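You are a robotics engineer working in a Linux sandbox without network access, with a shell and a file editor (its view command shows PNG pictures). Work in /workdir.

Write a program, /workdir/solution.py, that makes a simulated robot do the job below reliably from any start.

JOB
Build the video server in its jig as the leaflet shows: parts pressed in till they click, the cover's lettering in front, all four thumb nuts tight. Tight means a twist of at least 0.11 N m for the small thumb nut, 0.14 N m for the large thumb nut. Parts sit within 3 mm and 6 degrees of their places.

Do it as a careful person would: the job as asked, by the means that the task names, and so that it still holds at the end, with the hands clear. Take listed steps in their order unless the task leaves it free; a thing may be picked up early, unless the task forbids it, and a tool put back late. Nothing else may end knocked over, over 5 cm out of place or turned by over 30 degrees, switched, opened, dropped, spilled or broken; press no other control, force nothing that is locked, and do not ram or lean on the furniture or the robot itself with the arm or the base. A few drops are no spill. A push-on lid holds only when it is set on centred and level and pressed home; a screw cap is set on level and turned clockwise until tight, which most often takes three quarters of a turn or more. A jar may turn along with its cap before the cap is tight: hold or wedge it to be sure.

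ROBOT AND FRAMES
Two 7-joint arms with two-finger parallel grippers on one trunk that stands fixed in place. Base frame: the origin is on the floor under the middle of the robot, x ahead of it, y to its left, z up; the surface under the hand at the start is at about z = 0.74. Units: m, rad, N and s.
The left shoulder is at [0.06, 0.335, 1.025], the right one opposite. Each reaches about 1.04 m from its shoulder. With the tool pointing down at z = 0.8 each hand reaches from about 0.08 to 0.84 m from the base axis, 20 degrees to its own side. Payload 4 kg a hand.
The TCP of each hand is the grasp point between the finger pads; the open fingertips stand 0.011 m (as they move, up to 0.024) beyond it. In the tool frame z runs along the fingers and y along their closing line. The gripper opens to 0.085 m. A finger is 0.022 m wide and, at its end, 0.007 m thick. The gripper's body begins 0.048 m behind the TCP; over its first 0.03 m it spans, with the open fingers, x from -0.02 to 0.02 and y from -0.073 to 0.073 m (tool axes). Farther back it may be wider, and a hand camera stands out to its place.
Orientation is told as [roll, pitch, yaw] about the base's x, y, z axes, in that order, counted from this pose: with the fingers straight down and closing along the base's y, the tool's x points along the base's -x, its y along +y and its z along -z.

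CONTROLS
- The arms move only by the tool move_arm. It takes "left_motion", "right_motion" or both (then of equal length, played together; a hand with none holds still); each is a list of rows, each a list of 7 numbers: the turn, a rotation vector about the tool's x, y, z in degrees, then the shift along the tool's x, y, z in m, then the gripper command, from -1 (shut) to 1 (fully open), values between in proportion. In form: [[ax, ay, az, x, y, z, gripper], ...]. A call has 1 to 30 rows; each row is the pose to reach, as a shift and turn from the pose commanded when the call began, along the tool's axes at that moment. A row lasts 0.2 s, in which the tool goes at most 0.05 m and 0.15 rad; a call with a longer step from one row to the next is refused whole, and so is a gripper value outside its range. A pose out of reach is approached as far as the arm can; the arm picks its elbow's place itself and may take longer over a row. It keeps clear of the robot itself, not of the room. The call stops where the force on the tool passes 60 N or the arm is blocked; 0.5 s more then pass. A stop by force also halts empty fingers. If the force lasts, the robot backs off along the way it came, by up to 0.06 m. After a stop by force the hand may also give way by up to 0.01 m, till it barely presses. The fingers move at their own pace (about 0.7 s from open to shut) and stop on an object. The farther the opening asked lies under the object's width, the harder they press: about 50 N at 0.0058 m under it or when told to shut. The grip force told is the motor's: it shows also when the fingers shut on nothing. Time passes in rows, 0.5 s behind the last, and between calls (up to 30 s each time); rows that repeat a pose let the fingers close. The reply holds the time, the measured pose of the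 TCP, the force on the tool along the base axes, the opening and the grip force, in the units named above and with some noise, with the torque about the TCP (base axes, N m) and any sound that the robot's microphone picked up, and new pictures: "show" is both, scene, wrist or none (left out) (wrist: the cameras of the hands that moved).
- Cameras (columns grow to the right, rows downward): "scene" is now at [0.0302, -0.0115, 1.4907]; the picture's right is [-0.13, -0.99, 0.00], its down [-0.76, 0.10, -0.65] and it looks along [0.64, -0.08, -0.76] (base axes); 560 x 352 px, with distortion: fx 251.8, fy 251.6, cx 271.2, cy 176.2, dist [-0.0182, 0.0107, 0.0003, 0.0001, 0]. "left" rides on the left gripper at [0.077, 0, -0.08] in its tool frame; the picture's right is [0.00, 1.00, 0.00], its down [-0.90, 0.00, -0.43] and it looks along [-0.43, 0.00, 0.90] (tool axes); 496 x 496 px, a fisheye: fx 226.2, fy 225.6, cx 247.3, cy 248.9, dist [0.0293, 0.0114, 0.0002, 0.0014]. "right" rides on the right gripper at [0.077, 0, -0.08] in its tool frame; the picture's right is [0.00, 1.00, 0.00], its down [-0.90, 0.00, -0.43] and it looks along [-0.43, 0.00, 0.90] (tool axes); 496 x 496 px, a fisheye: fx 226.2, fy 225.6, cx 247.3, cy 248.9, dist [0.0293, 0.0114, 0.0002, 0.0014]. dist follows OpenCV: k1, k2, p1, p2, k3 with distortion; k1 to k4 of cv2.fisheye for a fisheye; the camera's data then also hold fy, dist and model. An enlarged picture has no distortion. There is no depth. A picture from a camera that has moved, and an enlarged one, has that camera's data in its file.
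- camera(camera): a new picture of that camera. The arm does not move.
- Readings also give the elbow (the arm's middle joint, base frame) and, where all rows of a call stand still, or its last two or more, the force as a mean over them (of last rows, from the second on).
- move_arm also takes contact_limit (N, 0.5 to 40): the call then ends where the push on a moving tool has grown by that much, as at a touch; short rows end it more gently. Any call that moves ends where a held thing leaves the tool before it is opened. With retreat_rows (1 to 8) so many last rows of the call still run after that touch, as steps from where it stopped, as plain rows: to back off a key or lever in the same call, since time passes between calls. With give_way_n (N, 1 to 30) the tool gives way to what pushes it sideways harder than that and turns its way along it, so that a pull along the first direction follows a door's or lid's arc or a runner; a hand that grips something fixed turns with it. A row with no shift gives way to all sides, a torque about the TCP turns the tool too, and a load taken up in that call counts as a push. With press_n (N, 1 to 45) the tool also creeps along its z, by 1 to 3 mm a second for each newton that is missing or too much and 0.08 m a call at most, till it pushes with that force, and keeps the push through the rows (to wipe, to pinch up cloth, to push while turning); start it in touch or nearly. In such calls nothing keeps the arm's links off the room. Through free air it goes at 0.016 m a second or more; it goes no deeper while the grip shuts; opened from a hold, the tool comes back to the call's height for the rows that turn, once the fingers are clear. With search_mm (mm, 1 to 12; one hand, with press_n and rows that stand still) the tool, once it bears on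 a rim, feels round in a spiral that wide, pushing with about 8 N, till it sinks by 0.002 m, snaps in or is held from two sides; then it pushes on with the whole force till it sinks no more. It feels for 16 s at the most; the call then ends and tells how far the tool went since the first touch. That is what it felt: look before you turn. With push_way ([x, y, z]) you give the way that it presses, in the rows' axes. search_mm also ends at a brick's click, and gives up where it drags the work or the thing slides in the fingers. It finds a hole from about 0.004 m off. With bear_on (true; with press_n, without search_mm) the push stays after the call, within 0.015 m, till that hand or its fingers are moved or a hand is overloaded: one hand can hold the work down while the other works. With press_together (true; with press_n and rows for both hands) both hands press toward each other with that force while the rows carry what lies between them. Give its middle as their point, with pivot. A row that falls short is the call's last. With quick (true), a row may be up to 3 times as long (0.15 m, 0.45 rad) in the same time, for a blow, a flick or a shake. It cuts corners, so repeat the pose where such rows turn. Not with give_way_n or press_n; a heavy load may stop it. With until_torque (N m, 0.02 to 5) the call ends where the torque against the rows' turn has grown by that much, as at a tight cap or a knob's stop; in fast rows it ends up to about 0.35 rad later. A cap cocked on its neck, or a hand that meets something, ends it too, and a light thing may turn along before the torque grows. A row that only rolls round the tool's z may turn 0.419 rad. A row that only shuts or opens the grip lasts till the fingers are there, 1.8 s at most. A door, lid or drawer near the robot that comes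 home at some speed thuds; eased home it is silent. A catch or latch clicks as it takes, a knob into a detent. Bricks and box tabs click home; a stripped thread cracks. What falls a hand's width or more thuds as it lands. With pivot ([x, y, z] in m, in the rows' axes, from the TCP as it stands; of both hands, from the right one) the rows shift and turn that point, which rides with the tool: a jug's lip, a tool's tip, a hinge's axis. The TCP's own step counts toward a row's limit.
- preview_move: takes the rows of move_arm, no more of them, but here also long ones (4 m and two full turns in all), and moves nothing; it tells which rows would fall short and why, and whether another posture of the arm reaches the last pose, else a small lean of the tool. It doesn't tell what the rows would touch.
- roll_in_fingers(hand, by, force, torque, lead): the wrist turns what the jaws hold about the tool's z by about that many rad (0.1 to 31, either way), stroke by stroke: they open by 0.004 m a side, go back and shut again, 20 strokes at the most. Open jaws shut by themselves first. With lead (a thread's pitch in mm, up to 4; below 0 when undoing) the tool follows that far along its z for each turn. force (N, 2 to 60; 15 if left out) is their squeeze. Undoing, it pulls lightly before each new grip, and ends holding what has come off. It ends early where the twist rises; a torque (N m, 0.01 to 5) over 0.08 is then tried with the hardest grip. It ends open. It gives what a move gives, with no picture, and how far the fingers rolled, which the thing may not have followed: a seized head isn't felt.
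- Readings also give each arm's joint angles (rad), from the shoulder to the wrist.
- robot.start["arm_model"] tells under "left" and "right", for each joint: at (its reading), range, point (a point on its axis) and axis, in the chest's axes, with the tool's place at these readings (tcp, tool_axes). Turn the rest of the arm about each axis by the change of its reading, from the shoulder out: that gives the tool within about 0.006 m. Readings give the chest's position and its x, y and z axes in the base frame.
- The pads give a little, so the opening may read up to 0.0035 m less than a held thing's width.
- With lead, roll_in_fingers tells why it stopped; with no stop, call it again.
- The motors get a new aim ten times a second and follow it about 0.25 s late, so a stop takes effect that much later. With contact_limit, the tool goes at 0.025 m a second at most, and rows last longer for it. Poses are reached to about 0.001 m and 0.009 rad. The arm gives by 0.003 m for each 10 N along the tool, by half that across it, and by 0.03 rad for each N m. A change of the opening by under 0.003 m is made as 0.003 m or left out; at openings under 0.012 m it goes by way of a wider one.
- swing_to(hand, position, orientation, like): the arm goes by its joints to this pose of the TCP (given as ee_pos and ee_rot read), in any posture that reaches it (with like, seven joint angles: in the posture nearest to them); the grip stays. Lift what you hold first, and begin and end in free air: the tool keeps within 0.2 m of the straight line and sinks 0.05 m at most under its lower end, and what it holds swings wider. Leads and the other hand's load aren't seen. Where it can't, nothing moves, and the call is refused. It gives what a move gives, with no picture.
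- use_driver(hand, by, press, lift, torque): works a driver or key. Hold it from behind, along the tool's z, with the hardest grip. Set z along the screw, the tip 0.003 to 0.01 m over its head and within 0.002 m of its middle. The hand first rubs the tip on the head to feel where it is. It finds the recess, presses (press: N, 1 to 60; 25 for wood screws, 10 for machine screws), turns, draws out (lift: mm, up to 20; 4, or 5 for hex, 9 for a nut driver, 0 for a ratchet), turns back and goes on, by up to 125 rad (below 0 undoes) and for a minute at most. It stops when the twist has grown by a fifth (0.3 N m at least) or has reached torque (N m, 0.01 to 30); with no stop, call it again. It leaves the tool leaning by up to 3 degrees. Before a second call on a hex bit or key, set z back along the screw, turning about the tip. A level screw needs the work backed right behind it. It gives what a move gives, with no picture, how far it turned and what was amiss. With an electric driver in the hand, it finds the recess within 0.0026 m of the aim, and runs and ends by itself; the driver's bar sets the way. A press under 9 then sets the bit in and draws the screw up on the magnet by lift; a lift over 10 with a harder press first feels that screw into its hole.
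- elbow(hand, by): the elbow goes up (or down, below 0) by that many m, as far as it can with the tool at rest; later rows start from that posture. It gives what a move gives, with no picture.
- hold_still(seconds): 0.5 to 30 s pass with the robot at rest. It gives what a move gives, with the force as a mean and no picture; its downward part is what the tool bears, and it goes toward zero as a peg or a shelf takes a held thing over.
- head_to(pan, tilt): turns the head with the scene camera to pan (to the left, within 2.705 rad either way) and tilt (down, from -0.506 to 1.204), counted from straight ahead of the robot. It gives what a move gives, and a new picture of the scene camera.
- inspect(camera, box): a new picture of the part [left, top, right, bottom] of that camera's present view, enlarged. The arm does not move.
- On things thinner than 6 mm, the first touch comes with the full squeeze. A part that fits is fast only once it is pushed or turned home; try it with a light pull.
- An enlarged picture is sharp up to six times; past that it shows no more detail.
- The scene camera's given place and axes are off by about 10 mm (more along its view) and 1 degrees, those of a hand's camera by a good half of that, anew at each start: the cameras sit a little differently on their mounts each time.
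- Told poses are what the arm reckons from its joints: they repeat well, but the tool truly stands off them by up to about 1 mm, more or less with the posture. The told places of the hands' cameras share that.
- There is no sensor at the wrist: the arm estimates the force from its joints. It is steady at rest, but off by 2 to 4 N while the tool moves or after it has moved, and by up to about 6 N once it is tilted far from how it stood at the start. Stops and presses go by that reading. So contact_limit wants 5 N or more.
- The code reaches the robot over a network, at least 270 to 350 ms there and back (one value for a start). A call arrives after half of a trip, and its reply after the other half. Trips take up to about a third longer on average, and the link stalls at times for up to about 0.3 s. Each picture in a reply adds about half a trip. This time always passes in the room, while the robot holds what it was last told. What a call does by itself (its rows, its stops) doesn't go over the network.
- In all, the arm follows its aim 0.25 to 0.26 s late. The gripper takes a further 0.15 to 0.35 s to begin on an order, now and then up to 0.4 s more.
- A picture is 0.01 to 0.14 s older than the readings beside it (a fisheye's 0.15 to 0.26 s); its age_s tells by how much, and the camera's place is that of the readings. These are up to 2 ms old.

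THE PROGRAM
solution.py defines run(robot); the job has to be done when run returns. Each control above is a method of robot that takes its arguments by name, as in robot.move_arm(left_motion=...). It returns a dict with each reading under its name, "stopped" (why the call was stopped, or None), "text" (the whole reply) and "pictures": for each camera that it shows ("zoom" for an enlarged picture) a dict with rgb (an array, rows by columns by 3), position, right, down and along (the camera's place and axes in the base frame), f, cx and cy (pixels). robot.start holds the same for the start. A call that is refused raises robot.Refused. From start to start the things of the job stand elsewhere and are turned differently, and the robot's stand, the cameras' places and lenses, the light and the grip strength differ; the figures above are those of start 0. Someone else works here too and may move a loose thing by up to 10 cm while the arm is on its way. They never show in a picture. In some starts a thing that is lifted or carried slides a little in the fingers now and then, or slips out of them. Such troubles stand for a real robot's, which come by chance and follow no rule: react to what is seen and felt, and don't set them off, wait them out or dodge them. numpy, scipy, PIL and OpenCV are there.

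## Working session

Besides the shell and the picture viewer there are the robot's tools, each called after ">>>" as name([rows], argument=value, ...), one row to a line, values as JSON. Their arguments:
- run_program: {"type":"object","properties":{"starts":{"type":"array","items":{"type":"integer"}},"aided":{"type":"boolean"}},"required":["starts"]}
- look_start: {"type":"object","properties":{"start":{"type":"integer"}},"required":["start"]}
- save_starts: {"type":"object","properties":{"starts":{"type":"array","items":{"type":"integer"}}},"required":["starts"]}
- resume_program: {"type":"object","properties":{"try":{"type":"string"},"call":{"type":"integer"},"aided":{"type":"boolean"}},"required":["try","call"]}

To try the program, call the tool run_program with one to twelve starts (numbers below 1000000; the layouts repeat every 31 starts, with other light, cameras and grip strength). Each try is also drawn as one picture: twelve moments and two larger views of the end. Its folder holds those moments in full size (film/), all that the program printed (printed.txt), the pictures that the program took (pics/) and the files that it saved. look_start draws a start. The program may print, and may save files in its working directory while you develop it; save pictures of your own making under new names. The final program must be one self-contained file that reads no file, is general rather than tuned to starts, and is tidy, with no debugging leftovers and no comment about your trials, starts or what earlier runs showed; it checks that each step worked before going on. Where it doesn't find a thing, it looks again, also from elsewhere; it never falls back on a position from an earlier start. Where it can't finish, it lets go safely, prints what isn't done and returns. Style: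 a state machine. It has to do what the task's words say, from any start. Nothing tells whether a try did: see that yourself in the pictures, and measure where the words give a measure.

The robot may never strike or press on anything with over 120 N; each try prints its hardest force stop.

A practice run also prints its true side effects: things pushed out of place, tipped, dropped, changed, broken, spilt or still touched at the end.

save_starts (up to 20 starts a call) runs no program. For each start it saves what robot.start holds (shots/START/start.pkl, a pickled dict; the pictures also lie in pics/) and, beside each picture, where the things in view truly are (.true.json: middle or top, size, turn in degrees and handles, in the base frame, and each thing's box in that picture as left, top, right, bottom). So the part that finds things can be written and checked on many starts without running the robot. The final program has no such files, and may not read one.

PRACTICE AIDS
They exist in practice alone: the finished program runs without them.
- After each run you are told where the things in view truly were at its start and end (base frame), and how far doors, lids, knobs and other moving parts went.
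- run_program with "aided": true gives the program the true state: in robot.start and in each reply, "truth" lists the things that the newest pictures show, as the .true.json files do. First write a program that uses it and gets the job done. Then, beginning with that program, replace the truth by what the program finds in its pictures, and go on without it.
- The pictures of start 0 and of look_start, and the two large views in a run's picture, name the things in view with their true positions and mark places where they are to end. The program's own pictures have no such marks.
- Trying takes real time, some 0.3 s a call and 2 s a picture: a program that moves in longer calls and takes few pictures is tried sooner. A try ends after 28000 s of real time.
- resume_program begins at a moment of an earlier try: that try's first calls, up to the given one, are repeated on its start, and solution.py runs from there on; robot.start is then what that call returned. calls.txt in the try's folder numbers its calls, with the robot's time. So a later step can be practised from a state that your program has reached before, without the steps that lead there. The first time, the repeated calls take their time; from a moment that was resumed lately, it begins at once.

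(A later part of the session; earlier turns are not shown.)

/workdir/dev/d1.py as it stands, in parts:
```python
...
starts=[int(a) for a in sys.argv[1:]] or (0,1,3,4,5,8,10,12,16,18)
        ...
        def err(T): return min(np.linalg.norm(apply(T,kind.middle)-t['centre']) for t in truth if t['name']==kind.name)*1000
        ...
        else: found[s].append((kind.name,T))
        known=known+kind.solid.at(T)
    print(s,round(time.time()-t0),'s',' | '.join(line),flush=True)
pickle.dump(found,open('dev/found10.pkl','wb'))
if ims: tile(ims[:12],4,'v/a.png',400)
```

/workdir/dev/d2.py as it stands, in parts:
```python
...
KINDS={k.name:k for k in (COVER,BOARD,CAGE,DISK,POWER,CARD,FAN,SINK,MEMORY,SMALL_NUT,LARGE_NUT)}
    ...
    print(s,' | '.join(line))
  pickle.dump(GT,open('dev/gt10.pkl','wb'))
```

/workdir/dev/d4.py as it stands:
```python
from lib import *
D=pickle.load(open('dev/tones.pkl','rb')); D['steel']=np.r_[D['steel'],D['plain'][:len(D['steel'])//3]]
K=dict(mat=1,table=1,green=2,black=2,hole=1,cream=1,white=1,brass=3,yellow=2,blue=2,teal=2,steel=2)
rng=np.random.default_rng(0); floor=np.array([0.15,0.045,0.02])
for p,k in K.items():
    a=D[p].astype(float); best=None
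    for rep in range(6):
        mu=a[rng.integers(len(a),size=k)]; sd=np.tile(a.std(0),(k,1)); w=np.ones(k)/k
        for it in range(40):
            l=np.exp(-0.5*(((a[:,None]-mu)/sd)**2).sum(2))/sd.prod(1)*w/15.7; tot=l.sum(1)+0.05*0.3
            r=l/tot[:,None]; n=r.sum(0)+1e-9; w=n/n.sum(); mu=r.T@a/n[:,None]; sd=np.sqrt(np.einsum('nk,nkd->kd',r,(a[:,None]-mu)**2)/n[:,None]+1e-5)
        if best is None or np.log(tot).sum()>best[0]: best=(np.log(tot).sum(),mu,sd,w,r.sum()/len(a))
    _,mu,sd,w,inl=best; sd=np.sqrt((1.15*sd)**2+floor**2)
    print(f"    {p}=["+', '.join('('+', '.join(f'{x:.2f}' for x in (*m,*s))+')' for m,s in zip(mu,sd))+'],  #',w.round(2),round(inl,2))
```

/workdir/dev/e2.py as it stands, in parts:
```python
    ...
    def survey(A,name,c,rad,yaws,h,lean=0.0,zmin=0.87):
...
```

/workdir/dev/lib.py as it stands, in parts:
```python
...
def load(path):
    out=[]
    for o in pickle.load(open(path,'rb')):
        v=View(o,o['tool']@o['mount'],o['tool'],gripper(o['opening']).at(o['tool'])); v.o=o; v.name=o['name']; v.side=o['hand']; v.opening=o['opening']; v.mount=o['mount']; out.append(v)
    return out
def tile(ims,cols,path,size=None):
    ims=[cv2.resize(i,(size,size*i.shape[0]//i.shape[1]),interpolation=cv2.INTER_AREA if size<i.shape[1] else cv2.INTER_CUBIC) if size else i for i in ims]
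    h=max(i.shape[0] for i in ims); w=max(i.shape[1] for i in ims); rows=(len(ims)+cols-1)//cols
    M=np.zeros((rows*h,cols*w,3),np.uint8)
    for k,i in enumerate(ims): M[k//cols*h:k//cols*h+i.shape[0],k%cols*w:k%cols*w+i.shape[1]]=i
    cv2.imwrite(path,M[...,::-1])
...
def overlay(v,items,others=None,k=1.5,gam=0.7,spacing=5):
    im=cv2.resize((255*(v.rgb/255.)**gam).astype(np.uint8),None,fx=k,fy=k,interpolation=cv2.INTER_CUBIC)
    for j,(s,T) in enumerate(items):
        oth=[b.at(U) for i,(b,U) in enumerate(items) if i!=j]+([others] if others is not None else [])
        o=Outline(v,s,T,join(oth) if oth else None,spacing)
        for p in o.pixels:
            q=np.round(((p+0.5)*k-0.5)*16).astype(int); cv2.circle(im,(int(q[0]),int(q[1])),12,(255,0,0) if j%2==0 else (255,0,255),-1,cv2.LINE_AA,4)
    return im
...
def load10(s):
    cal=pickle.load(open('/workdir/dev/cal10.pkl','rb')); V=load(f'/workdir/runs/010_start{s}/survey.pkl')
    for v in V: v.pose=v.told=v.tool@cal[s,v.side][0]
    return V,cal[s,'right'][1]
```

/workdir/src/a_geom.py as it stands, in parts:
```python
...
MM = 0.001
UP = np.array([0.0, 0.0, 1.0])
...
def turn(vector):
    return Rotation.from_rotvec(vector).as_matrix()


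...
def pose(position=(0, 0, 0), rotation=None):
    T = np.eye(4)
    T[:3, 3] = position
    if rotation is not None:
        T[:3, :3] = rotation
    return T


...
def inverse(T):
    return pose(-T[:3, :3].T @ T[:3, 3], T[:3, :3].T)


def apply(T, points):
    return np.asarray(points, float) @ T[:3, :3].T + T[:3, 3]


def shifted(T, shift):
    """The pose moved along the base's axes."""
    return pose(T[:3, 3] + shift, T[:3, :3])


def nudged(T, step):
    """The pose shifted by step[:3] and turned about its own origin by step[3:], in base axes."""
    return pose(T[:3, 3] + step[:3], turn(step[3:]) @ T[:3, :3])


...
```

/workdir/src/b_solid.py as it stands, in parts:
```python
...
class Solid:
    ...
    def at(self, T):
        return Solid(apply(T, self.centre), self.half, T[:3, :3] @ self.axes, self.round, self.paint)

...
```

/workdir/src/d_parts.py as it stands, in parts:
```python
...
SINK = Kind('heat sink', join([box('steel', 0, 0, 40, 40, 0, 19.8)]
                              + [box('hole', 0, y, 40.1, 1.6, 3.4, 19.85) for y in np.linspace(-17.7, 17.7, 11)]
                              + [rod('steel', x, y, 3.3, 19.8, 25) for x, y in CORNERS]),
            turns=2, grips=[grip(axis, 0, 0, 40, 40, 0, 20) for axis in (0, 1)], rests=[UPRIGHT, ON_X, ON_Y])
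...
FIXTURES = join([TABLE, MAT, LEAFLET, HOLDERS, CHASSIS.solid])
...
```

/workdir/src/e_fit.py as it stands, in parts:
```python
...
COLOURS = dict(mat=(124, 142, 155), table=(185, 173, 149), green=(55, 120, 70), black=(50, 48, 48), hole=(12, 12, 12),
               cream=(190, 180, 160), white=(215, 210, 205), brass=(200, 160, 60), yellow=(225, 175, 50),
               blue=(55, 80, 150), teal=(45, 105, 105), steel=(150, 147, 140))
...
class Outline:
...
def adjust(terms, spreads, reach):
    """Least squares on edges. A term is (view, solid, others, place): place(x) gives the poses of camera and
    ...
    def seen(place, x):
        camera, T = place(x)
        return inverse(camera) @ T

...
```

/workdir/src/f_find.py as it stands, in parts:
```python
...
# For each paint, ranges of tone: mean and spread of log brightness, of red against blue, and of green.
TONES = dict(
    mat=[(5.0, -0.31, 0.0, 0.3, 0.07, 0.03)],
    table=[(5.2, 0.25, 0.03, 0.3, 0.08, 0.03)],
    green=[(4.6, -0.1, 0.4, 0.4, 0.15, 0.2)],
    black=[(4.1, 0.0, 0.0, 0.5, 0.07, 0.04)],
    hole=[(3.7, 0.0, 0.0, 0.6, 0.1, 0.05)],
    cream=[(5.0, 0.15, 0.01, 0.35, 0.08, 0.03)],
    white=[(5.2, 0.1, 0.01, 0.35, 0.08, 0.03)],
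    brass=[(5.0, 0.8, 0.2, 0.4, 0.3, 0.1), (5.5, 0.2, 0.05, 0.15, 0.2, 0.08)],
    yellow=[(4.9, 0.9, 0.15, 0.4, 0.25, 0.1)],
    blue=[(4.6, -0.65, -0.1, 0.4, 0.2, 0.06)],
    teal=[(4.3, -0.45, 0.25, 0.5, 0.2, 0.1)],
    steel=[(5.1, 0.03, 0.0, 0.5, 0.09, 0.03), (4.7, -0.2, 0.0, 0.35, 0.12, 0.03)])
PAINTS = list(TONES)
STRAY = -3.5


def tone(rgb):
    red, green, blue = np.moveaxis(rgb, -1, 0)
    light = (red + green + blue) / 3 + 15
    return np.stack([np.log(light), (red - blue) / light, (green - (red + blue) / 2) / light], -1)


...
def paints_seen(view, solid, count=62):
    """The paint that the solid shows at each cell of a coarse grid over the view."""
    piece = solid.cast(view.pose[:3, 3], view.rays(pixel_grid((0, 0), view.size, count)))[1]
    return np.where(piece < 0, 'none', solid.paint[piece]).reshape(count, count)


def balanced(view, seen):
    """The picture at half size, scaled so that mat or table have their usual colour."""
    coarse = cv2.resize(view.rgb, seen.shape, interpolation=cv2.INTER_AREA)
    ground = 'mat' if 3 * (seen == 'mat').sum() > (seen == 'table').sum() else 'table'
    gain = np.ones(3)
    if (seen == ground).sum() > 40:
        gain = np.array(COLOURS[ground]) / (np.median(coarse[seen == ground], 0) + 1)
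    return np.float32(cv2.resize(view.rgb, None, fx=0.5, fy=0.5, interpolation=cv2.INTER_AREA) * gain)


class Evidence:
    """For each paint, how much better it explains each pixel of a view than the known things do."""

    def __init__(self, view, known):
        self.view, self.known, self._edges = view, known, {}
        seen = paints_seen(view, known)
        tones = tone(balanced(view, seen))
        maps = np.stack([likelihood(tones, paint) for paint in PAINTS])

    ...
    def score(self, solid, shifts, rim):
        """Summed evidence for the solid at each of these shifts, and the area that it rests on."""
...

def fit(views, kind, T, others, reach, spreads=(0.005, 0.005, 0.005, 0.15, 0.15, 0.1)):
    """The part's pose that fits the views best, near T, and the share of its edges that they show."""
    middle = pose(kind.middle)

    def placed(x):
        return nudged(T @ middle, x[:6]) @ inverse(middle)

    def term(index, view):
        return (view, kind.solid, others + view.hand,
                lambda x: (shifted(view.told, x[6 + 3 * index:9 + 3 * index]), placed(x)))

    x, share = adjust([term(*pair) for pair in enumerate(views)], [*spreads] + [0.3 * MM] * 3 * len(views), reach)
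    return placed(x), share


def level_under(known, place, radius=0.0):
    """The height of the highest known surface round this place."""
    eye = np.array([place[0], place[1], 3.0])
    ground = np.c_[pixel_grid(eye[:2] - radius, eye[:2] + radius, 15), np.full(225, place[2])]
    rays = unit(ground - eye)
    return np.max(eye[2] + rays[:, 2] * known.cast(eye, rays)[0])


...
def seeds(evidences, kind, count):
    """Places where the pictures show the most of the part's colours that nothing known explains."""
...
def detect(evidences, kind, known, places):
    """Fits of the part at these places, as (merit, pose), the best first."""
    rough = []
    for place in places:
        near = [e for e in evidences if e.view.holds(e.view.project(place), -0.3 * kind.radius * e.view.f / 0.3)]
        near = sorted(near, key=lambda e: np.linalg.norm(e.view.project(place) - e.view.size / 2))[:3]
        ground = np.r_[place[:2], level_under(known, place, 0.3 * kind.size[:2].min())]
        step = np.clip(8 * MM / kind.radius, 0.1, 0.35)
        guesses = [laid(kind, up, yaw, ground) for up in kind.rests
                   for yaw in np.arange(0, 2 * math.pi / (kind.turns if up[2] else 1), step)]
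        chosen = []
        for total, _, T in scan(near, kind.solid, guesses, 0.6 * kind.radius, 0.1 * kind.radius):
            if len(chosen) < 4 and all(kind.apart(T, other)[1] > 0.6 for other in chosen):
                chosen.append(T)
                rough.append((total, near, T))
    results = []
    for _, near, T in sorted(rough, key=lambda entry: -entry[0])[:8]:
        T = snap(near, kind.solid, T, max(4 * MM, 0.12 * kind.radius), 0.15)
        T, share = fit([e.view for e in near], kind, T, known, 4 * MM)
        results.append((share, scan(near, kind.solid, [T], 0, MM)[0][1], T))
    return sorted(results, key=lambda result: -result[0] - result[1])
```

```bash
cd /workdir; python3 - <<'E'
s=open('src/f_find.py').read()
a=s.index('TONES = dict('); b=s.index('PAINTS = list')
s=s[:a]+'''TONES = dict(
    mat=[(5.02, -0.21, 0.02, 0.21, 0.05, 0.02), (4.6, -0.15, 0.02, 0.3, 0.07, 0.025)],
    table=[(5.19, 0.19, 0.03, 0.21, 0.05, 0.02), (4.8, 0.24, 0.04, 0.3, 0.07, 0.025)],
    green=[(4.72, -0.06, 0.30, 0.30, 0.07, 0.11), (4.43, -0.17, 0.56, 0.25, 0.08, 0.09)],
    black=[(3.7, -0.02, 0.01, 0.45, 0.12, 0.04), (4.45, 0.03, 0.0, 0.3, 0.06, 0.025)],
    hole=[(4.2, 0.01, 0.0, 0.8, 0.10, 0.03)],
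    cream=[(5.09, 0.10, 0.02, 0.35, 0.06, 0.02)],
    white=[(5.2, 0.05, 0.03, 0.5, 0.07, 0.04)],
    brass=[(5.63, 0.03, 0.03, 0.2, 0.11, 0.04), (5.46, 0.55, 0.19, 0.19, 0.22, 0.05),
           (4.7, 0.85, 0.17, 0.48, 0.18, 0.04)],
    yellow=[(4.68, 1.0, 0.23, 0.37, 0.17, 0.06), (5.14, 0.79, 0.18, 0.2, 0.14, 0.04)],
    blue=[(4.65, -0.52, -0.09, 0.3, 0.14, 0.025), (5.06, -0.27, -0.05, 0.16, 0.06, 0.02)],
    teal=[(4.4, -0.3, 0.11, 0.4, 0.11, 0.04), (4.06, -0.49, 0.19, 0.38, 0.08, 0.05)],
    steel=[(4.62, 0.0, 0.02, 0.35, 0.13, 0.025), (5.42, 0.01, 0.0, 0.31, 0.06, 0.02)])
'''+s[b:]
s=s.replace("STRAY = -3.5\n","")
a=s.index('def fit(views'); b=s.index('def level_under')
s=s[:a]+'''LEVEL = (0.005, 0.005, 0.001, 0.01, 0.01, 0.1)
LOOSE = (0.005, 0.005, 0.005, 0.2, 0.2, 0.1)


def fit(views, kind, T, others, reach, spreads):
    """How large a share of the part's edges the views show, and its pose near T at which they do."""
    middle = pose(kind.middle)

    def placed(x):
        return nudged(T @ middle, x[:6]) @ inverse(middle)

    def term(index, view):
        return (view, kind.solid, others + view.hand,
                lambda x: (shifted(view.told, x[6 + 3 * index:9 + 3 * index]), placed(x)))

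    x, share = adjust([term(*pair) for pair in enumerate(views)], [*spreads] + [0.3 * MM] * 3 * len(views), reach)
    for view in views:
        view.pose = view.told
    return share, placed(x)


'''+s[b:]
s=s.replace("T, share = fit([e.view for e in near], kind, T, known, 4 * MM)","""share, T = fit([e.view for e in near], kind, T, known, 3 * MM, LEVEL)
        loose = fit([e.view for e in near], kind, T, known, 5 * MM, LOOSE)
        if loose[0] > share + 0.08:
            share, T = loose""")
open('src/f_find.py','w').write(s)
E
(python3 dev/d1.py 0 4 12 1 3 > /tmp/o1 &  python3 dev/d1.py 5 8 10 16 18 > /tmp/o2; wait); cat /tmp/o1 /tmp/o2
```

```text
0 43 s cover 0.26/-0.05(0.26/-0.05) !!218mm 1/0 | board 0.12/-0.17(0.12/-0.17) !!124mm 0/0 | cage 0.72/0.36(0.54/0.18) | disk 0.52/0.48(0.52/0.48) !!589mm 94/0 | disk 0.42/0.37(0.42/0.37) !!664mm 90/0 | block 0.87/0.24(0.42/0.02) !!5mm 24/65 | card 0.80/0.59(0.27/-0.07) | fan 0.17/0.22(0.17/0.22) !!479mm 95/0 | sink 0.60/0.42(0.41/0.40) | modul 0.26/-0.42(0.26/-0.42) !!227mm 0/0 | nut 0.00/0.52(0.00/0.52) !!368mm 180/0 | nut 0.00/0.59(0.00/0.59) !!357mm 90/0 | nut 0.30/0.54(0.30/0.54) !!276mm 90/0 | nut 0.43/0.54(0.43/0.54) !!256mm 102/0
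4 40 s cover 0.30/-0.13(0.30/-0.13) !!261mm 0/0 | board 0.13/-0.20(0.13/-0.20) !!113mm 0/0 | cage 0.72/0.31(0.48/0.27) | disk 0.32/0.33(0.32/0.33) !!250mm 90/0 | disk 0.59/0.23(0.59/0.23) !!251mm 90/0 | block 0.87/0.49(0.66/0.44) | card 0.69/0.59(0.37/-0.08) | fan 0.85/0.41(0.52/0.31) | sink 0.48/0.54(0.48/0.54) !!112mm 79/0 | modul 0.76/-0.29(0.76/-0.29) !!213mm 4/0 | nut 0.00/0.56(0.00/0.56) !!347mm 90/0 | nut 0.00/0.54(0.00/0.54) !!344mm 90/0 | nut 0.18/0.64(0.18/0.64) !!128mm 0/0 | nut 0.50/0.20(0.50/0.20) !!129mm 103/0
12 44 s cover 0.18/-0.09(0.18/-0.09) !!444mm 1/0 | board 0.78/0.09(0.27/-0.17) | cage 0.32/0.14(0.32/0.14) !!96mm 1/0 | disk 0.51/-0.03(0.51/-0.03) !!507mm 8/0 | disk 0.36/0.00(0.36/0.00) !!40mm 90/0 | block 0.84/0.15(0.26/0.06) | card 0.67/0.68(0.29/-0.19) | fan 0.81/0.56(0.24/0.19) | sink 0.69/0.67(0.54/0.62) !!1mm 20/0 | modul 0.56/-0.07(0.42/-0.14) | nut 0.01/0.54(0.01/0.54) !!279mm 90/0 | nut 0.00/0.53(0.00/0.53) !!370mm 0/0 | nut 0.82/0.59(0.29/0.62) | nut 0.51/0.50(0.51/0.50) !!195mm 90/0
1 36 s cover 0.25/-0.07(0.25/-0.07) !!57mm 0/0 | board 0.79/0.22(0.38/-0.03) | cage 0.68/0.36(0.47/0.32) | disk 0.49/0.08(0.49/0.08) !!476mm 83/0 | disk 0.75/0.05(0.23/-0.01) | block 0.84/0.46(0.56/0.42) | card 0.81/0.28(0.27/-0.29) | fan 0.74/0.51(0.40/-0.02) | sink 0.57/0.73(0.28/0.05) | modul 0.58/-0.14(0.20/-0.31) | nut 0.00/0.45(0.00/0.45) !!282mm 180/0 | nut 0.00/-0.02(0.00/-0.02) !!279mm 90/0 | nut 0.94/0.82(0.41/0.59) | nut 0.86/0.78(0.44/0.58)
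3 42 s cover 0.15/-0.14(0.15/-0.14) !!698mm 0/0 | board 0.76/0.08(0.37/-0.07) | cage 0.71/0.36(0.54/0.31) | disk 0.59/0.08(0.19/0.22) | disk 0.78/0.07(0.19/0.22) | block 0.86/0.36(0.45/-0.05) | card 0.73/0.67(0.20/-0.01) | fan 0.16/0.00(0.16/0.00) !!501mm 90/0 | sink 0.78/0.43(0.78/0.43) !!8mm 90/0 | modul 0.60/-0.01(0.12/-0.23) | nut 0.00/0.56(0.00/0.56) !!346mm 90/0 | nut 0.01/0.51(0.01/0.51) !!332mm 0/0 | nut 0.81/0.60(0.51/0.51) | nut 0.86/0.46(0.38/0.39)
5 44 s cover 0.19/-0.05(0.19/-0.05) !!435mm 0/0 | board 0.77/0.06(0.29/-0.13) | cage 0.49/0.04(0.49/0.04) !!106mm 91/0 | disk 0.76/0.06(0.58/0.15) | disk 0.82/0.07(0.49/-0.04) | block 0.83/0.25(0.50/0.12) | card 0.72/0.66(0.21/-0.18) | fan 0.17/0.07(0.17/0.07) !!641mm 90/0 | sink 0.60/0.29(0.45/0.11) | modul 0.56/-0.05(0.12/-0.22) | nut 0.00/-0.04(0.00/-0.04) !!264mm 90/0 | nut 0.00/-0.02(0.00/-0.02) !!260mm 90/0 | nut 0.45/0.57(0.45/0.57) !!237mm 84/0 | nut 0.95/0.79(0.49/0.48)
8 38 s cover 0.24/-0.05(0.24/-0.05) !!53mm 0/0 | board 0.78/0.21(0.37/-0.01) | cage 0.72/0.39(0.55/0.28) | disk 0.81/0.11(0.81/0.11) !!531mm 77/0 | disk 0.22/0.04(0.22/0.04) !!430mm 90/0 | block 0.86/0.17(0.62/0.10) | card 0.57/0.14(0.13/-0.32) | fan 0.78/0.44(0.12/0.30) !!4mm 166/15 | sink 0.72/0.35(0.52/0.24) !!2mm 9/0 | modul 0.55/0.09(0.11/-0.19) | nut 0.00/0.50(0.00/0.50) !!292mm 90/0 | nut 0.00/0.55(0.00/0.55) !!372mm 0/0 | nut 0.48/0.66(0.48/0.66) !!187mm 83/0 | nut 0.96/0.18(0.30/0.63)
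10 41 s cover 0.24/-0.05(0.24/-0.05) !!706mm 0/0 | board 0.81/0.03(0.35/-0.14) | cage 0.71/0.31(0.56/0.18) | disk 0.78/0.05(0.49/0.13) | disk 0.80/0.06(0.49/0.13) | block 0.89/0.26(0.00/0.00) | card 0.77/0.52(0.19/-0.07) | fan 0.15/0.00(0.15/0.00) !!697mm 89/17 | sink 0.61/0.28(0.46/0.05) | modul 0.63/-0.11(0.08/-0.22) | nut 0.00/0.49(0.00/0.49) !!355mm 90/0 | nut 0.00/0.57(0.00/0.57) !!320mm 90/0 | nut 0.96/0.83(0.44/0.56) | nut 0.92/0.73(0.24/-0.06)
16 40 s cover 0.34/-0.06(0.34/-0.06) !!71mm 0/0 | board 0.78/0.11(0.37/-0.07) | cage 0.73/0.33(0.49/0.30) | disk 0.56/0.16(0.56/0.16) !!663mm 90/0 | disk 0.76/0.06(0.28/0.07) | block 0.85/0.27(0.27/-0.14) !!5mm 25/64 | card 0.71/0.64(0.20/-0.22) | fan 0.87/0.62(0.51/-0.06) | sink 0.58/0.21(0.53/0.19) | modul 0.56/0.03(0.16/-0.16) | nut 0.00/0.57(0.00/0.57) !!353mm 90/0 | nut 0.00/0.50(0.00/0.50) !!336mm 90/0 | nut 0.17/0.33(0.17/0.33) !!143mm 90/0 | nut 0.91/0.44(0.40/0.34)
18 40 s cover 0.26/-0.05(0.26/-0.05) !!206mm 0/0 | board 0.17/-0.17(0.17/-0.17) !!134mm 0/0 | cage 0.75/0.07(0.75/0.07) !!10mm 85/0 | disk 0.57/0.19(0.57/0.19) !!335mm 90/0 | disk 0.85/0.07(0.85/0.07) !!376mm 90/0 | block 0.83/0.52(0.65/0.55) !!3mm 0/90 | card 0.73/0.56(0.25/-0.31) | fan 0.74/0.37(0.38/0.23) | sink 0.56/0.53(0.43/0.51) | modul 0.62/-0.24(0.62/-0.24) !!187mm 16/0 | nut 0.24/0.47(0.24/0.47) !!243mm 90/0 | nut 0.00/0.55(0.00/0.55) !!301mm 90/0 | nut 0.45/0.57(0.45/0.57) !!258mm 82/0 | nut 0.22/0.47(0.22/0.47) !!285mm 90/0
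```

```bash
cd /workdir; cat > dev/t.py <<'E'
from d2 import *
V,C=load10(4); S=[v for v in V if v.name=='survey']; known=FIXTURES.at(C); ims=[]
GT=pickle.load(open('dev/gt10.pkl','rb'))[4]
E=[Evidence(v,known+v.hand) for v in S]
for e in E: ims.append(cv2.resize(e.view.rgb,(248,248)))
for p in ('black','green','steel','brass'):
    for e in E:
        m=e.maps[PAINTS.index(p)]; ims.append(np.repeat(np.uint8(127+127*m)[...,None],3,2))
tile(ims,8,'v/a.png',200)
for n,T in GT:
    k=KINDS[n]; print(n,[np.round(np.array(e.score(k.solid.at(T),np.zeros((1,3)),0*e.maps[0])[0][0])/(1e-9+e.score(k.solid.at(T),np.zeros((1,3)),0*e.maps[0])[1]),2).item() for e in E],[np.round((p-apply(T,k.middle))[:2]*1000).tolist() for p in seeds(E,k,4)])
E
python3 dev/t.py
```

```text
main board [0.19, 0.0, 0.0, 0.0, -0.3, 0.0, 0.0, 0.08] [[-4.0, 13.0]]
server cover [0.0, 0.0, 0.0, 0.0, -0.14, -0.62, -0.01, 0.02] [[-36.0, -21.0], [-30.0, -537.0], [-37.0, -310.0]]
small thumb nut [0.0, 0.0, 0.0, 0.0, -0.02, 0.0, 0.0, 0.66] [[278.0, 274.0], [258.0, 253.0], [149.0, 264.0], [285.0, 229.0]]
small thumb nut [0.0, 0.0, 0.0, 0.0, 0.0, 0.0, 0.16, 0.38] [[295.0, 221.0], [275.0, 201.0], [166.0, 211.0], [301.0, 176.0]]
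heat sink [0.43, 0.0, 0.0, 0.34, 0.0, 0.0, 0.0, 0.0] [[5.0, 517.0], [1.0, -1.0], [180.0, 514.0], [-94.0, 482.0]]
memory module [0.0, 0.0, 0.0, 0.0, -0.27, -0.33, -0.05, 0.21] [[88.0, -115.0], [122.0, -179.0], [67.0, -135.0], [66.0, -187.0]]
network card [0.0, 0.0, 0.0, 0.0, 0.0, 0.0, 0.57, 0.59] [[29.0, -86.0], [196.0, -136.0], [137.0, -138.0], [69.0, -12.0]]
power block [0.0, 0.0, 0.0, 0.0, 0.0, 0.0, 0.52, 0.0] [[-2.0, -1.0], [125.0, -284.0], [3.0, -312.0], [48.0, -268.0]]
cooling fan [0.0, 0.59, 0.61, 0.22, 0.0, 0.0, 0.0, 0.0] [[98.0, 554.0], [98.0, 606.0], [-2.0, 2.0], [87.0, -18.0]]
disk cage [0.57, 0.27, 0.11, 0.2, 0.0, 0.0, 0.0, 0.0] [[-18.0, -2.0], [-35.0, 200.0]]
small disk [0.0, 0.46, -0.0, 0.02, 0.0, 0.0, 0.0, 0.0] [[-21.0, 685.0], [134.0, 672.0], [-31.0, 162.0], [1.0, 296.0]]
small disk [0.0, 0.68, -0.05, 0.0, 0.0, 0.0, 0.0, 0.0] [[-21.0, 745.0], [134.0, 733.0], [-31.0, 222.0], [1.0, 356.0]]
large thumb nut [0.08, 0.0, 0.0, 0.85, 0.0, 0.0, 0.0, 0.0] [[123.0, -128.0], [174.0, 203.0], [124.0, -97.0], [186.0, -171.0]]
large thumb nut [0.0, 0.03, 0.7, 0.81, 0.0, 0.0, 0.0, 0.0] [[123.0, -78.0], [174.0, 252.0], [124.0, -47.0], [186.0, -122.0]]
```

View /workdir/v/a.png

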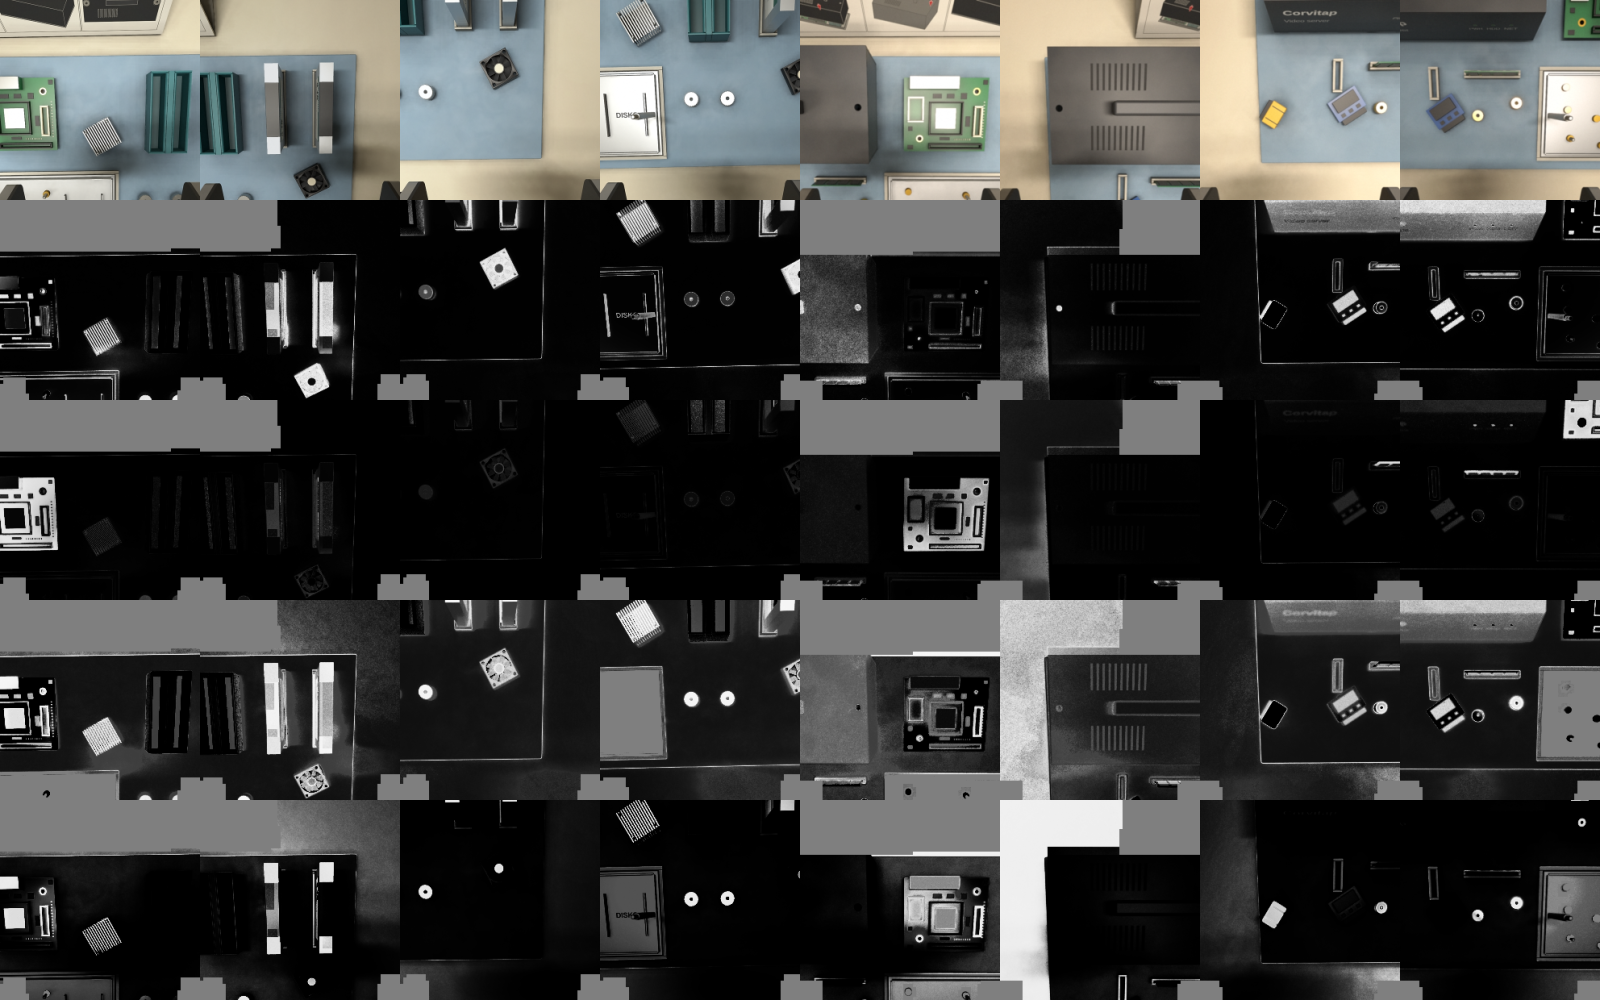

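```bash
cd /workdir; python3 - <<'E'
s=open('src/f_find.py').read()
a=s.index('def balanced('); b=s.index('class Evidence')
s=s[:a]+'''def colour_cast(view, seen, ground):
    """The factors that give the mat or the table its usual colour, in a view that shows mostly it there."""
    coarse = cv2.resize(view.rgb, seen.shape, interpolation=cv2.INTER_AREA)
    return np.array(COLOURS[ground]) / (np.median(coarse[seen == ground], 0) + 1)


def balanced(view, seen):
    """The picture at half size, without its camera's cast, as bright as mat and table usually are."""
    image = np.float32(cv2.resize(view.rgb, None, fx=0.5, fy=0.5, interpolation=cv2.INTER_AREA) * view.cast)
    tones = tone(cv2.resize(image, seen.shape, interpolation=cv2.INTER_AREA))
    excess = []
    for ground in ('mat', 'table'):
        usual = tone(np.array(COLOURS[ground], float))
        excess += list(tones[(seen == ground) & (np.abs(tones[..., 1] - usual[1]) < 0.08), 0] - usual[0])
    return image * np.float32(math.exp(-np.median(excess))) if len(excess) > 60 else image


'''+s[b:]
open('src/f_find.py','w').write(s)
s=open('dev/lib.py').read()
s=s.replace("    return V,cal[s,'right'][1]","""    C=cal[s,'right'][1]
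    for h in ('left','right'):
        cast=np.median([colour_cast(v,paints_seen(v,FIXTURES.at(C)+v.hand),'mat') for v in V if v.side==h and v.name=='cal'],0)
        for v in V:
            if v.side==h: v.cast=cast
    return V,C""")
open('dev/lib.py','w').write(s)
s=open('dev/d1.py').read()
s=s.replace("        known=known+kind.solid.at(T)","        if err(T)<8: known=known+kind.solid.at(T)").replace("pickle.dump(found,open('dev/found10.pkl','wb'))\n","").replace("'v/a.png'","f'v/a{starts[0]}.png'")
open('dev/d1.py','w').write(s)
E
python3 dev/d3.py; python3 dev/d4.py
(python3 dev/d1.py 0 4 12 1 3 > /tmp/o1 &  python3 dev/d1.py 5 8 10 16 18 > /tmp/o2; wait); cat /tmp/o1 /tmp/o2
```

```text
[184.7473 172.9489 148.9416] [0.1555 0.1316 0.1149]
    mat=[(5.03, -0.22, 0.02, 0.22, 0.05, 0.02)],  # [1.] 0.96
    table=[(5.20, 0.18, 0.03, 0.19, 0.05, 0.02)],  # [1.] 0.99
    green=[(4.44, -0.17, 0.56, 0.20, 0.06, 0.07), (4.75, -0.06, 0.30, 0.28, 0.07, 0.12)],  # [0.55 0.45] 0.98
    black=[(4.51, 0.02, 0.00, 0.31, 0.05, 0.02), (3.74, -0.07, 0.11, 0.47, 0.11, 0.16)],  # [0.39 0.61] 0.98
    hole=[(4.29, 0.01, 0.00, 0.83, 0.10, 0.03)],  # [1.] 0.88
    cream=[(5.10, 0.09, 0.02, 0.36, 0.06, 0.02)],  # [1.] 0.92
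    white=[(5.11, 0.04, 0.06, 0.62, 0.06, 0.08)],  # [1.] 0.96
    brass=[(5.13, 0.56, 0.17, 0.58, 0.22, 0.06), (5.64, 0.01, 0.03, 0.21, 0.11, 0.04), (4.74, 0.91, 0.16, 0.48, 0.10, 0.03)],  # [0.28 0.13 0.59] 0.98
    yellow=[(4.67, 0.97, 0.22, 0.38, 0.16, 0.06), (5.14, 0.78, 0.18, 0.15, 0.08, 0.03)],  # [0.53 0.47] 0.98
    blue=[(4.69, -0.52, -0.09, 0.26, 0.14, 0.02), (5.05, -0.27, -0.05, 0.17, 0.07, 0.02)],  # [0.7 0.3] 1.0
    teal=[(4.07, -0.50, 0.18, 0.39, 0.07, 0.05), (4.40, -0.31, 0.11, 0.38, 0.11, 0.04)],  # [0.6 0.4] 0.98
    steel=[(4.64, 0.02, 0.02, 0.33, 0.12, 0.02), (5.44, -0.00, 0.00, 0.30, 0.06, 0.02)],  # [0.52 0.48] 0.97
0 44 s cover 0.86/0.19(0.08/0.12) | board 0.74/0.51(0.35/-0.04) | cage 0.73/0.46(0.51/0.29) | disk 0.86/0.45(0.33/0.01) | disk 0.68/0.58(0.42/-0.06) | block 0.87/0.28(0.44/0.07) !!5mm 24/65 | card 0.81/0.58(0.35/-0.09) | fan 0.77/0.55(0.46/0.18) | sink 0.60/0.41(0.41/0.40) | modul 0.55/0.01(0.21/-0.22) | nut 0.83/0.37(0.52/0.42) | nut 0.87/0.31(0.52/0.42) !!4mm 20/0 | nut 0.85/0.45(0.36/0.36) | nut 0.93/0.19(0.39/0.11)
4 41 s cover 0.86/0.43(0.07/0.20) | board 0.74/0.22(0.36/0.03) | cage 0.71/0.39(0.49/0.33) | disk 0.64/0.58(0.28/0.06) | disk 0.78/0.08(0.47/-0.05) | block 0.87/0.49(0.66/0.45) | card 0.69/0.57(0.37/-0.09) | fan 0.85/0.46(0.52/0.34) | sink 0.57/0.44(0.51/0.42) | modul 0.57/0.01(0.72/-0.32) | nut 0.67/0.58(0.57/0.38) | nut 0.86/0.25(0.57/0.38) | nut 0.86/0.47(0.41/0.39) | nut 0.83/0.25(0.50/0.20)
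12 39 s cover 0.85/0.53(0.18/0.23) | board 0.78/0.22(0.28/-0.11) | cage 0.70/0.35(0.47/0.28) | disk 0.89/0.52(0.37/0.06) | disk 0.65/0.59(0.33/-0.05) | block 0.85/0.22(0.00/-0.00) | card 0.67/0.70(0.16/-0.21) | fan 0.81/0.56(0.49/0.00) | sink 0.69/0.68(0.54/0.62) !!1mm 20/0 | modul 0.56/-0.02(0.28/-0.23) | nut 0.53/0.49(0.53/0.49) !!366mm 0/0 | nut 0.53/0.49(0.53/0.49) !!366mm 0/0 | nut 0.82/0.52(0.51/0.41) | nut 0.94/0.24(0.50/0.50)
1 35 s cover 0.84/0.54(0.09/0.22) | board 0.79/0.28(0.38/0.02) | cage 0.68/0.41(0.47/0.36) | disk 0.62/0.69(0.33/-0.03) | disk 0.87/0.40(0.45/-0.17) | block 0.84/0.47(0.56/0.43) | card 0.84/0.44(0.29/-0.08) | fan 0.74/0.50(0.48/0.14) | sink 0.57/0.73(0.22/-0.16) | modul 0.60/0.01(0.18/-0.17) | nut 0.89/0.42(0.49/0.67) | nut 0.49/0.67(0.49/0.67) !!354mm 0/0 | nut 0.94/0.81(0.41/0.57) | nut 0.86/0.78(0.41/0.57)
3 38 s cover 0.86/0.51(0.11/0.34) | board 0.76/0.23(0.37/0.03) | cage 0.71/0.36(0.48/0.31) | disk 0.91/0.37(0.29/0.03) | disk 0.59/0.62(0.17/-0.11) | block 0.86/0.32(0.45/-0.05) | card 0.73/0.66(0.20/-0.02) | fan 0.78/0.40(0.25/0.14) | sink 0.69/0.48(0.69/0.48) !!9mm 90/0 | modul 0.60/0.07(0.11/-0.21) | nut 0.51/0.42(0.51/0.42) !!355mm 0/0 | nut 0.51/0.42(0.51/0.42) !!355mm 0/0 | nut 0.81/0.57(0.51/0.48) | nut 0.86/0.40(0.53/0.56)
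5 42 s cover 0.85/0.36(0.25/0.12) | board 0.77/0.25(0.31/-0.04) | cage 0.64/0.39(0.58/0.41) | disk 0.83/0.53(0.47/-0.09) | disk 0.77/0.20(0.41/-0.04) | block 0.83/0.35(0.50/0.21) | card 0.72/0.66(0.13/-0.16) | fan 0.81/0.43(0.39/0.23) | sink 0.62/0.40(0.48/0.27) | modul 0.56/0.07(0.12/-0.21) | nut 0.88/0.36(0.56/0.62) | nut 0.56/0.62(0.56/0.62) !!355mm 0/0 | nut 0.95/0.74(0.39/0.54) | nut 0.89/0.68(0.39/0.54)
8 43 s cover 0.86/0.21(0.18/0.09) | board 0.78/0.26(0.37/0.05) | cage 0.71/0.43(0.55/0.32) | disk 0.88/0.36(0.32/-0.04) | disk 0.66/0.56(0.53/-0.06) | block 0.88/0.37(0.53/0.28) | card 0.80/0.28(0.36/-0.07) | fan 0.78/0.48(0.42/0.24) !!4mm 166/15 | sink 0.72/0.37(0.52/0.25) !!2mm 9/0 | modul 0.55/0.08(0.05/-0.24) | nut 0.89/0.39(0.54/0.50) | nut 0.54/0.50(0.54/0.50) !!335mm 0/0 | nut 0.88/0.61(0.39/0.16) | nut 0.96/0.19(0.39/0.16)
10 39 s cover 0.85/0.51(0.07/0.25) | board 0.80/0.35(0.34/-0.01) | cage 0.71/0.35(0.50/0.27) | disk 0.92/0.52(0.32/0.05) | disk 0.72/0.55(0.38/-0.09) | block 0.89/0.42 | card 0.77/0.53(0.19/-0.05) | fan 0.42/0.39(0.44/0.22) !!4mm 180/17 | sink 0.61/0.27(0.46/0.04) | modul 0.63/-0.00(0.12/-0.28) | nut 0.55/0.63(0.55/0.63) !!344mm 0/0 | nut 0.55/0.63(0.55/0.63) !!344mm 0/0 | nut 0.96/0.83(0.44/0.55) | nut 0.92/0.73(0.68/-0.10)
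16 39 s cover 0.88/0.59(0.06/0.31) | board 0.78/0.24(0.37/0.03) | cage 0.73/0.41(0.50/0.35) | disk 0.65/0.58(0.44/-0.03) | disk 0.90/0.30(0.26/-0.10) | block 0.87/0.32(0.27/-0.14) | card 0.71/0.67(0.16/-0.07) | fan 0.87/0.60(0.55/-0.01) | sink 0.58/0.20(0.53/0.19) | modul 0.56/0.03(0.16/-0.16) | nut 0.56/0.35(0.56/0.35) !!356mm 0/0 | nut 0.56/0.35(0.56/0.35) !!356mm 0/0 | nut 0.91/0.42(0.50/0.65) | nut 0.50/0.65(0.50/0.65) !!306mm 0/0
18 37 s cover 0.88/0.53(0.04/0.32) | board 0.74/0.40(0.35/0.06) | cage 0.61/0.17(0.61/0.17) !!13mm 90/0 | disk 0.90/0.37(0.38/-0.03) | disk 0.67/0.50(0.38/-0.03) | block 0.88/0.48(0.65/0.56) | card 0.73/0.59(0.25/-0.26) | fan 0.74/0.36(0.58/0.22) | sink 0.56/0.45(0.43/0.44) | modul 0.55/0.05(0.17/-0.30) | nut 0.62/0.58(0.50/0.67) | nut 0.50/0.67(0.50/0.67) !!355mm 0/0 | nut 0.93/0.80(0.41/0.54) | nut 0.82/0.76(0.37/0.56)
```

```bash
cd /workdir; cat > dev/t.py <<'E'
from lib import *
V=load('runs/009_start19/survey.pkl'); D=np.load('dev/D19r2.npy'); ims=[]
for v in V: v.pose=v.told=v.tool@v.mount@D
K=FIXTURES.at(pose([0.58,-0.07,0.748]))
sh,T=fit(V[16:20],SINK,pose([0.78,-0.139,0.748],turn(UP*np.radians(-13))),K,0.0012,LEVEL); print(sh,T[:3,3])
ims+=[V[16].rgb,V[17].rgb,overlay(V[17],[(SINK.solid,T)],k=1,spacing=6),V[28].rgb,V[32].rgb,V[21].rgb]
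tile(ims,3,'v/a.png',560)
E
python3 dev/t.py
```

```text
0.42778619119374245 [ 0.7798 -0.1389  0.7475]
```

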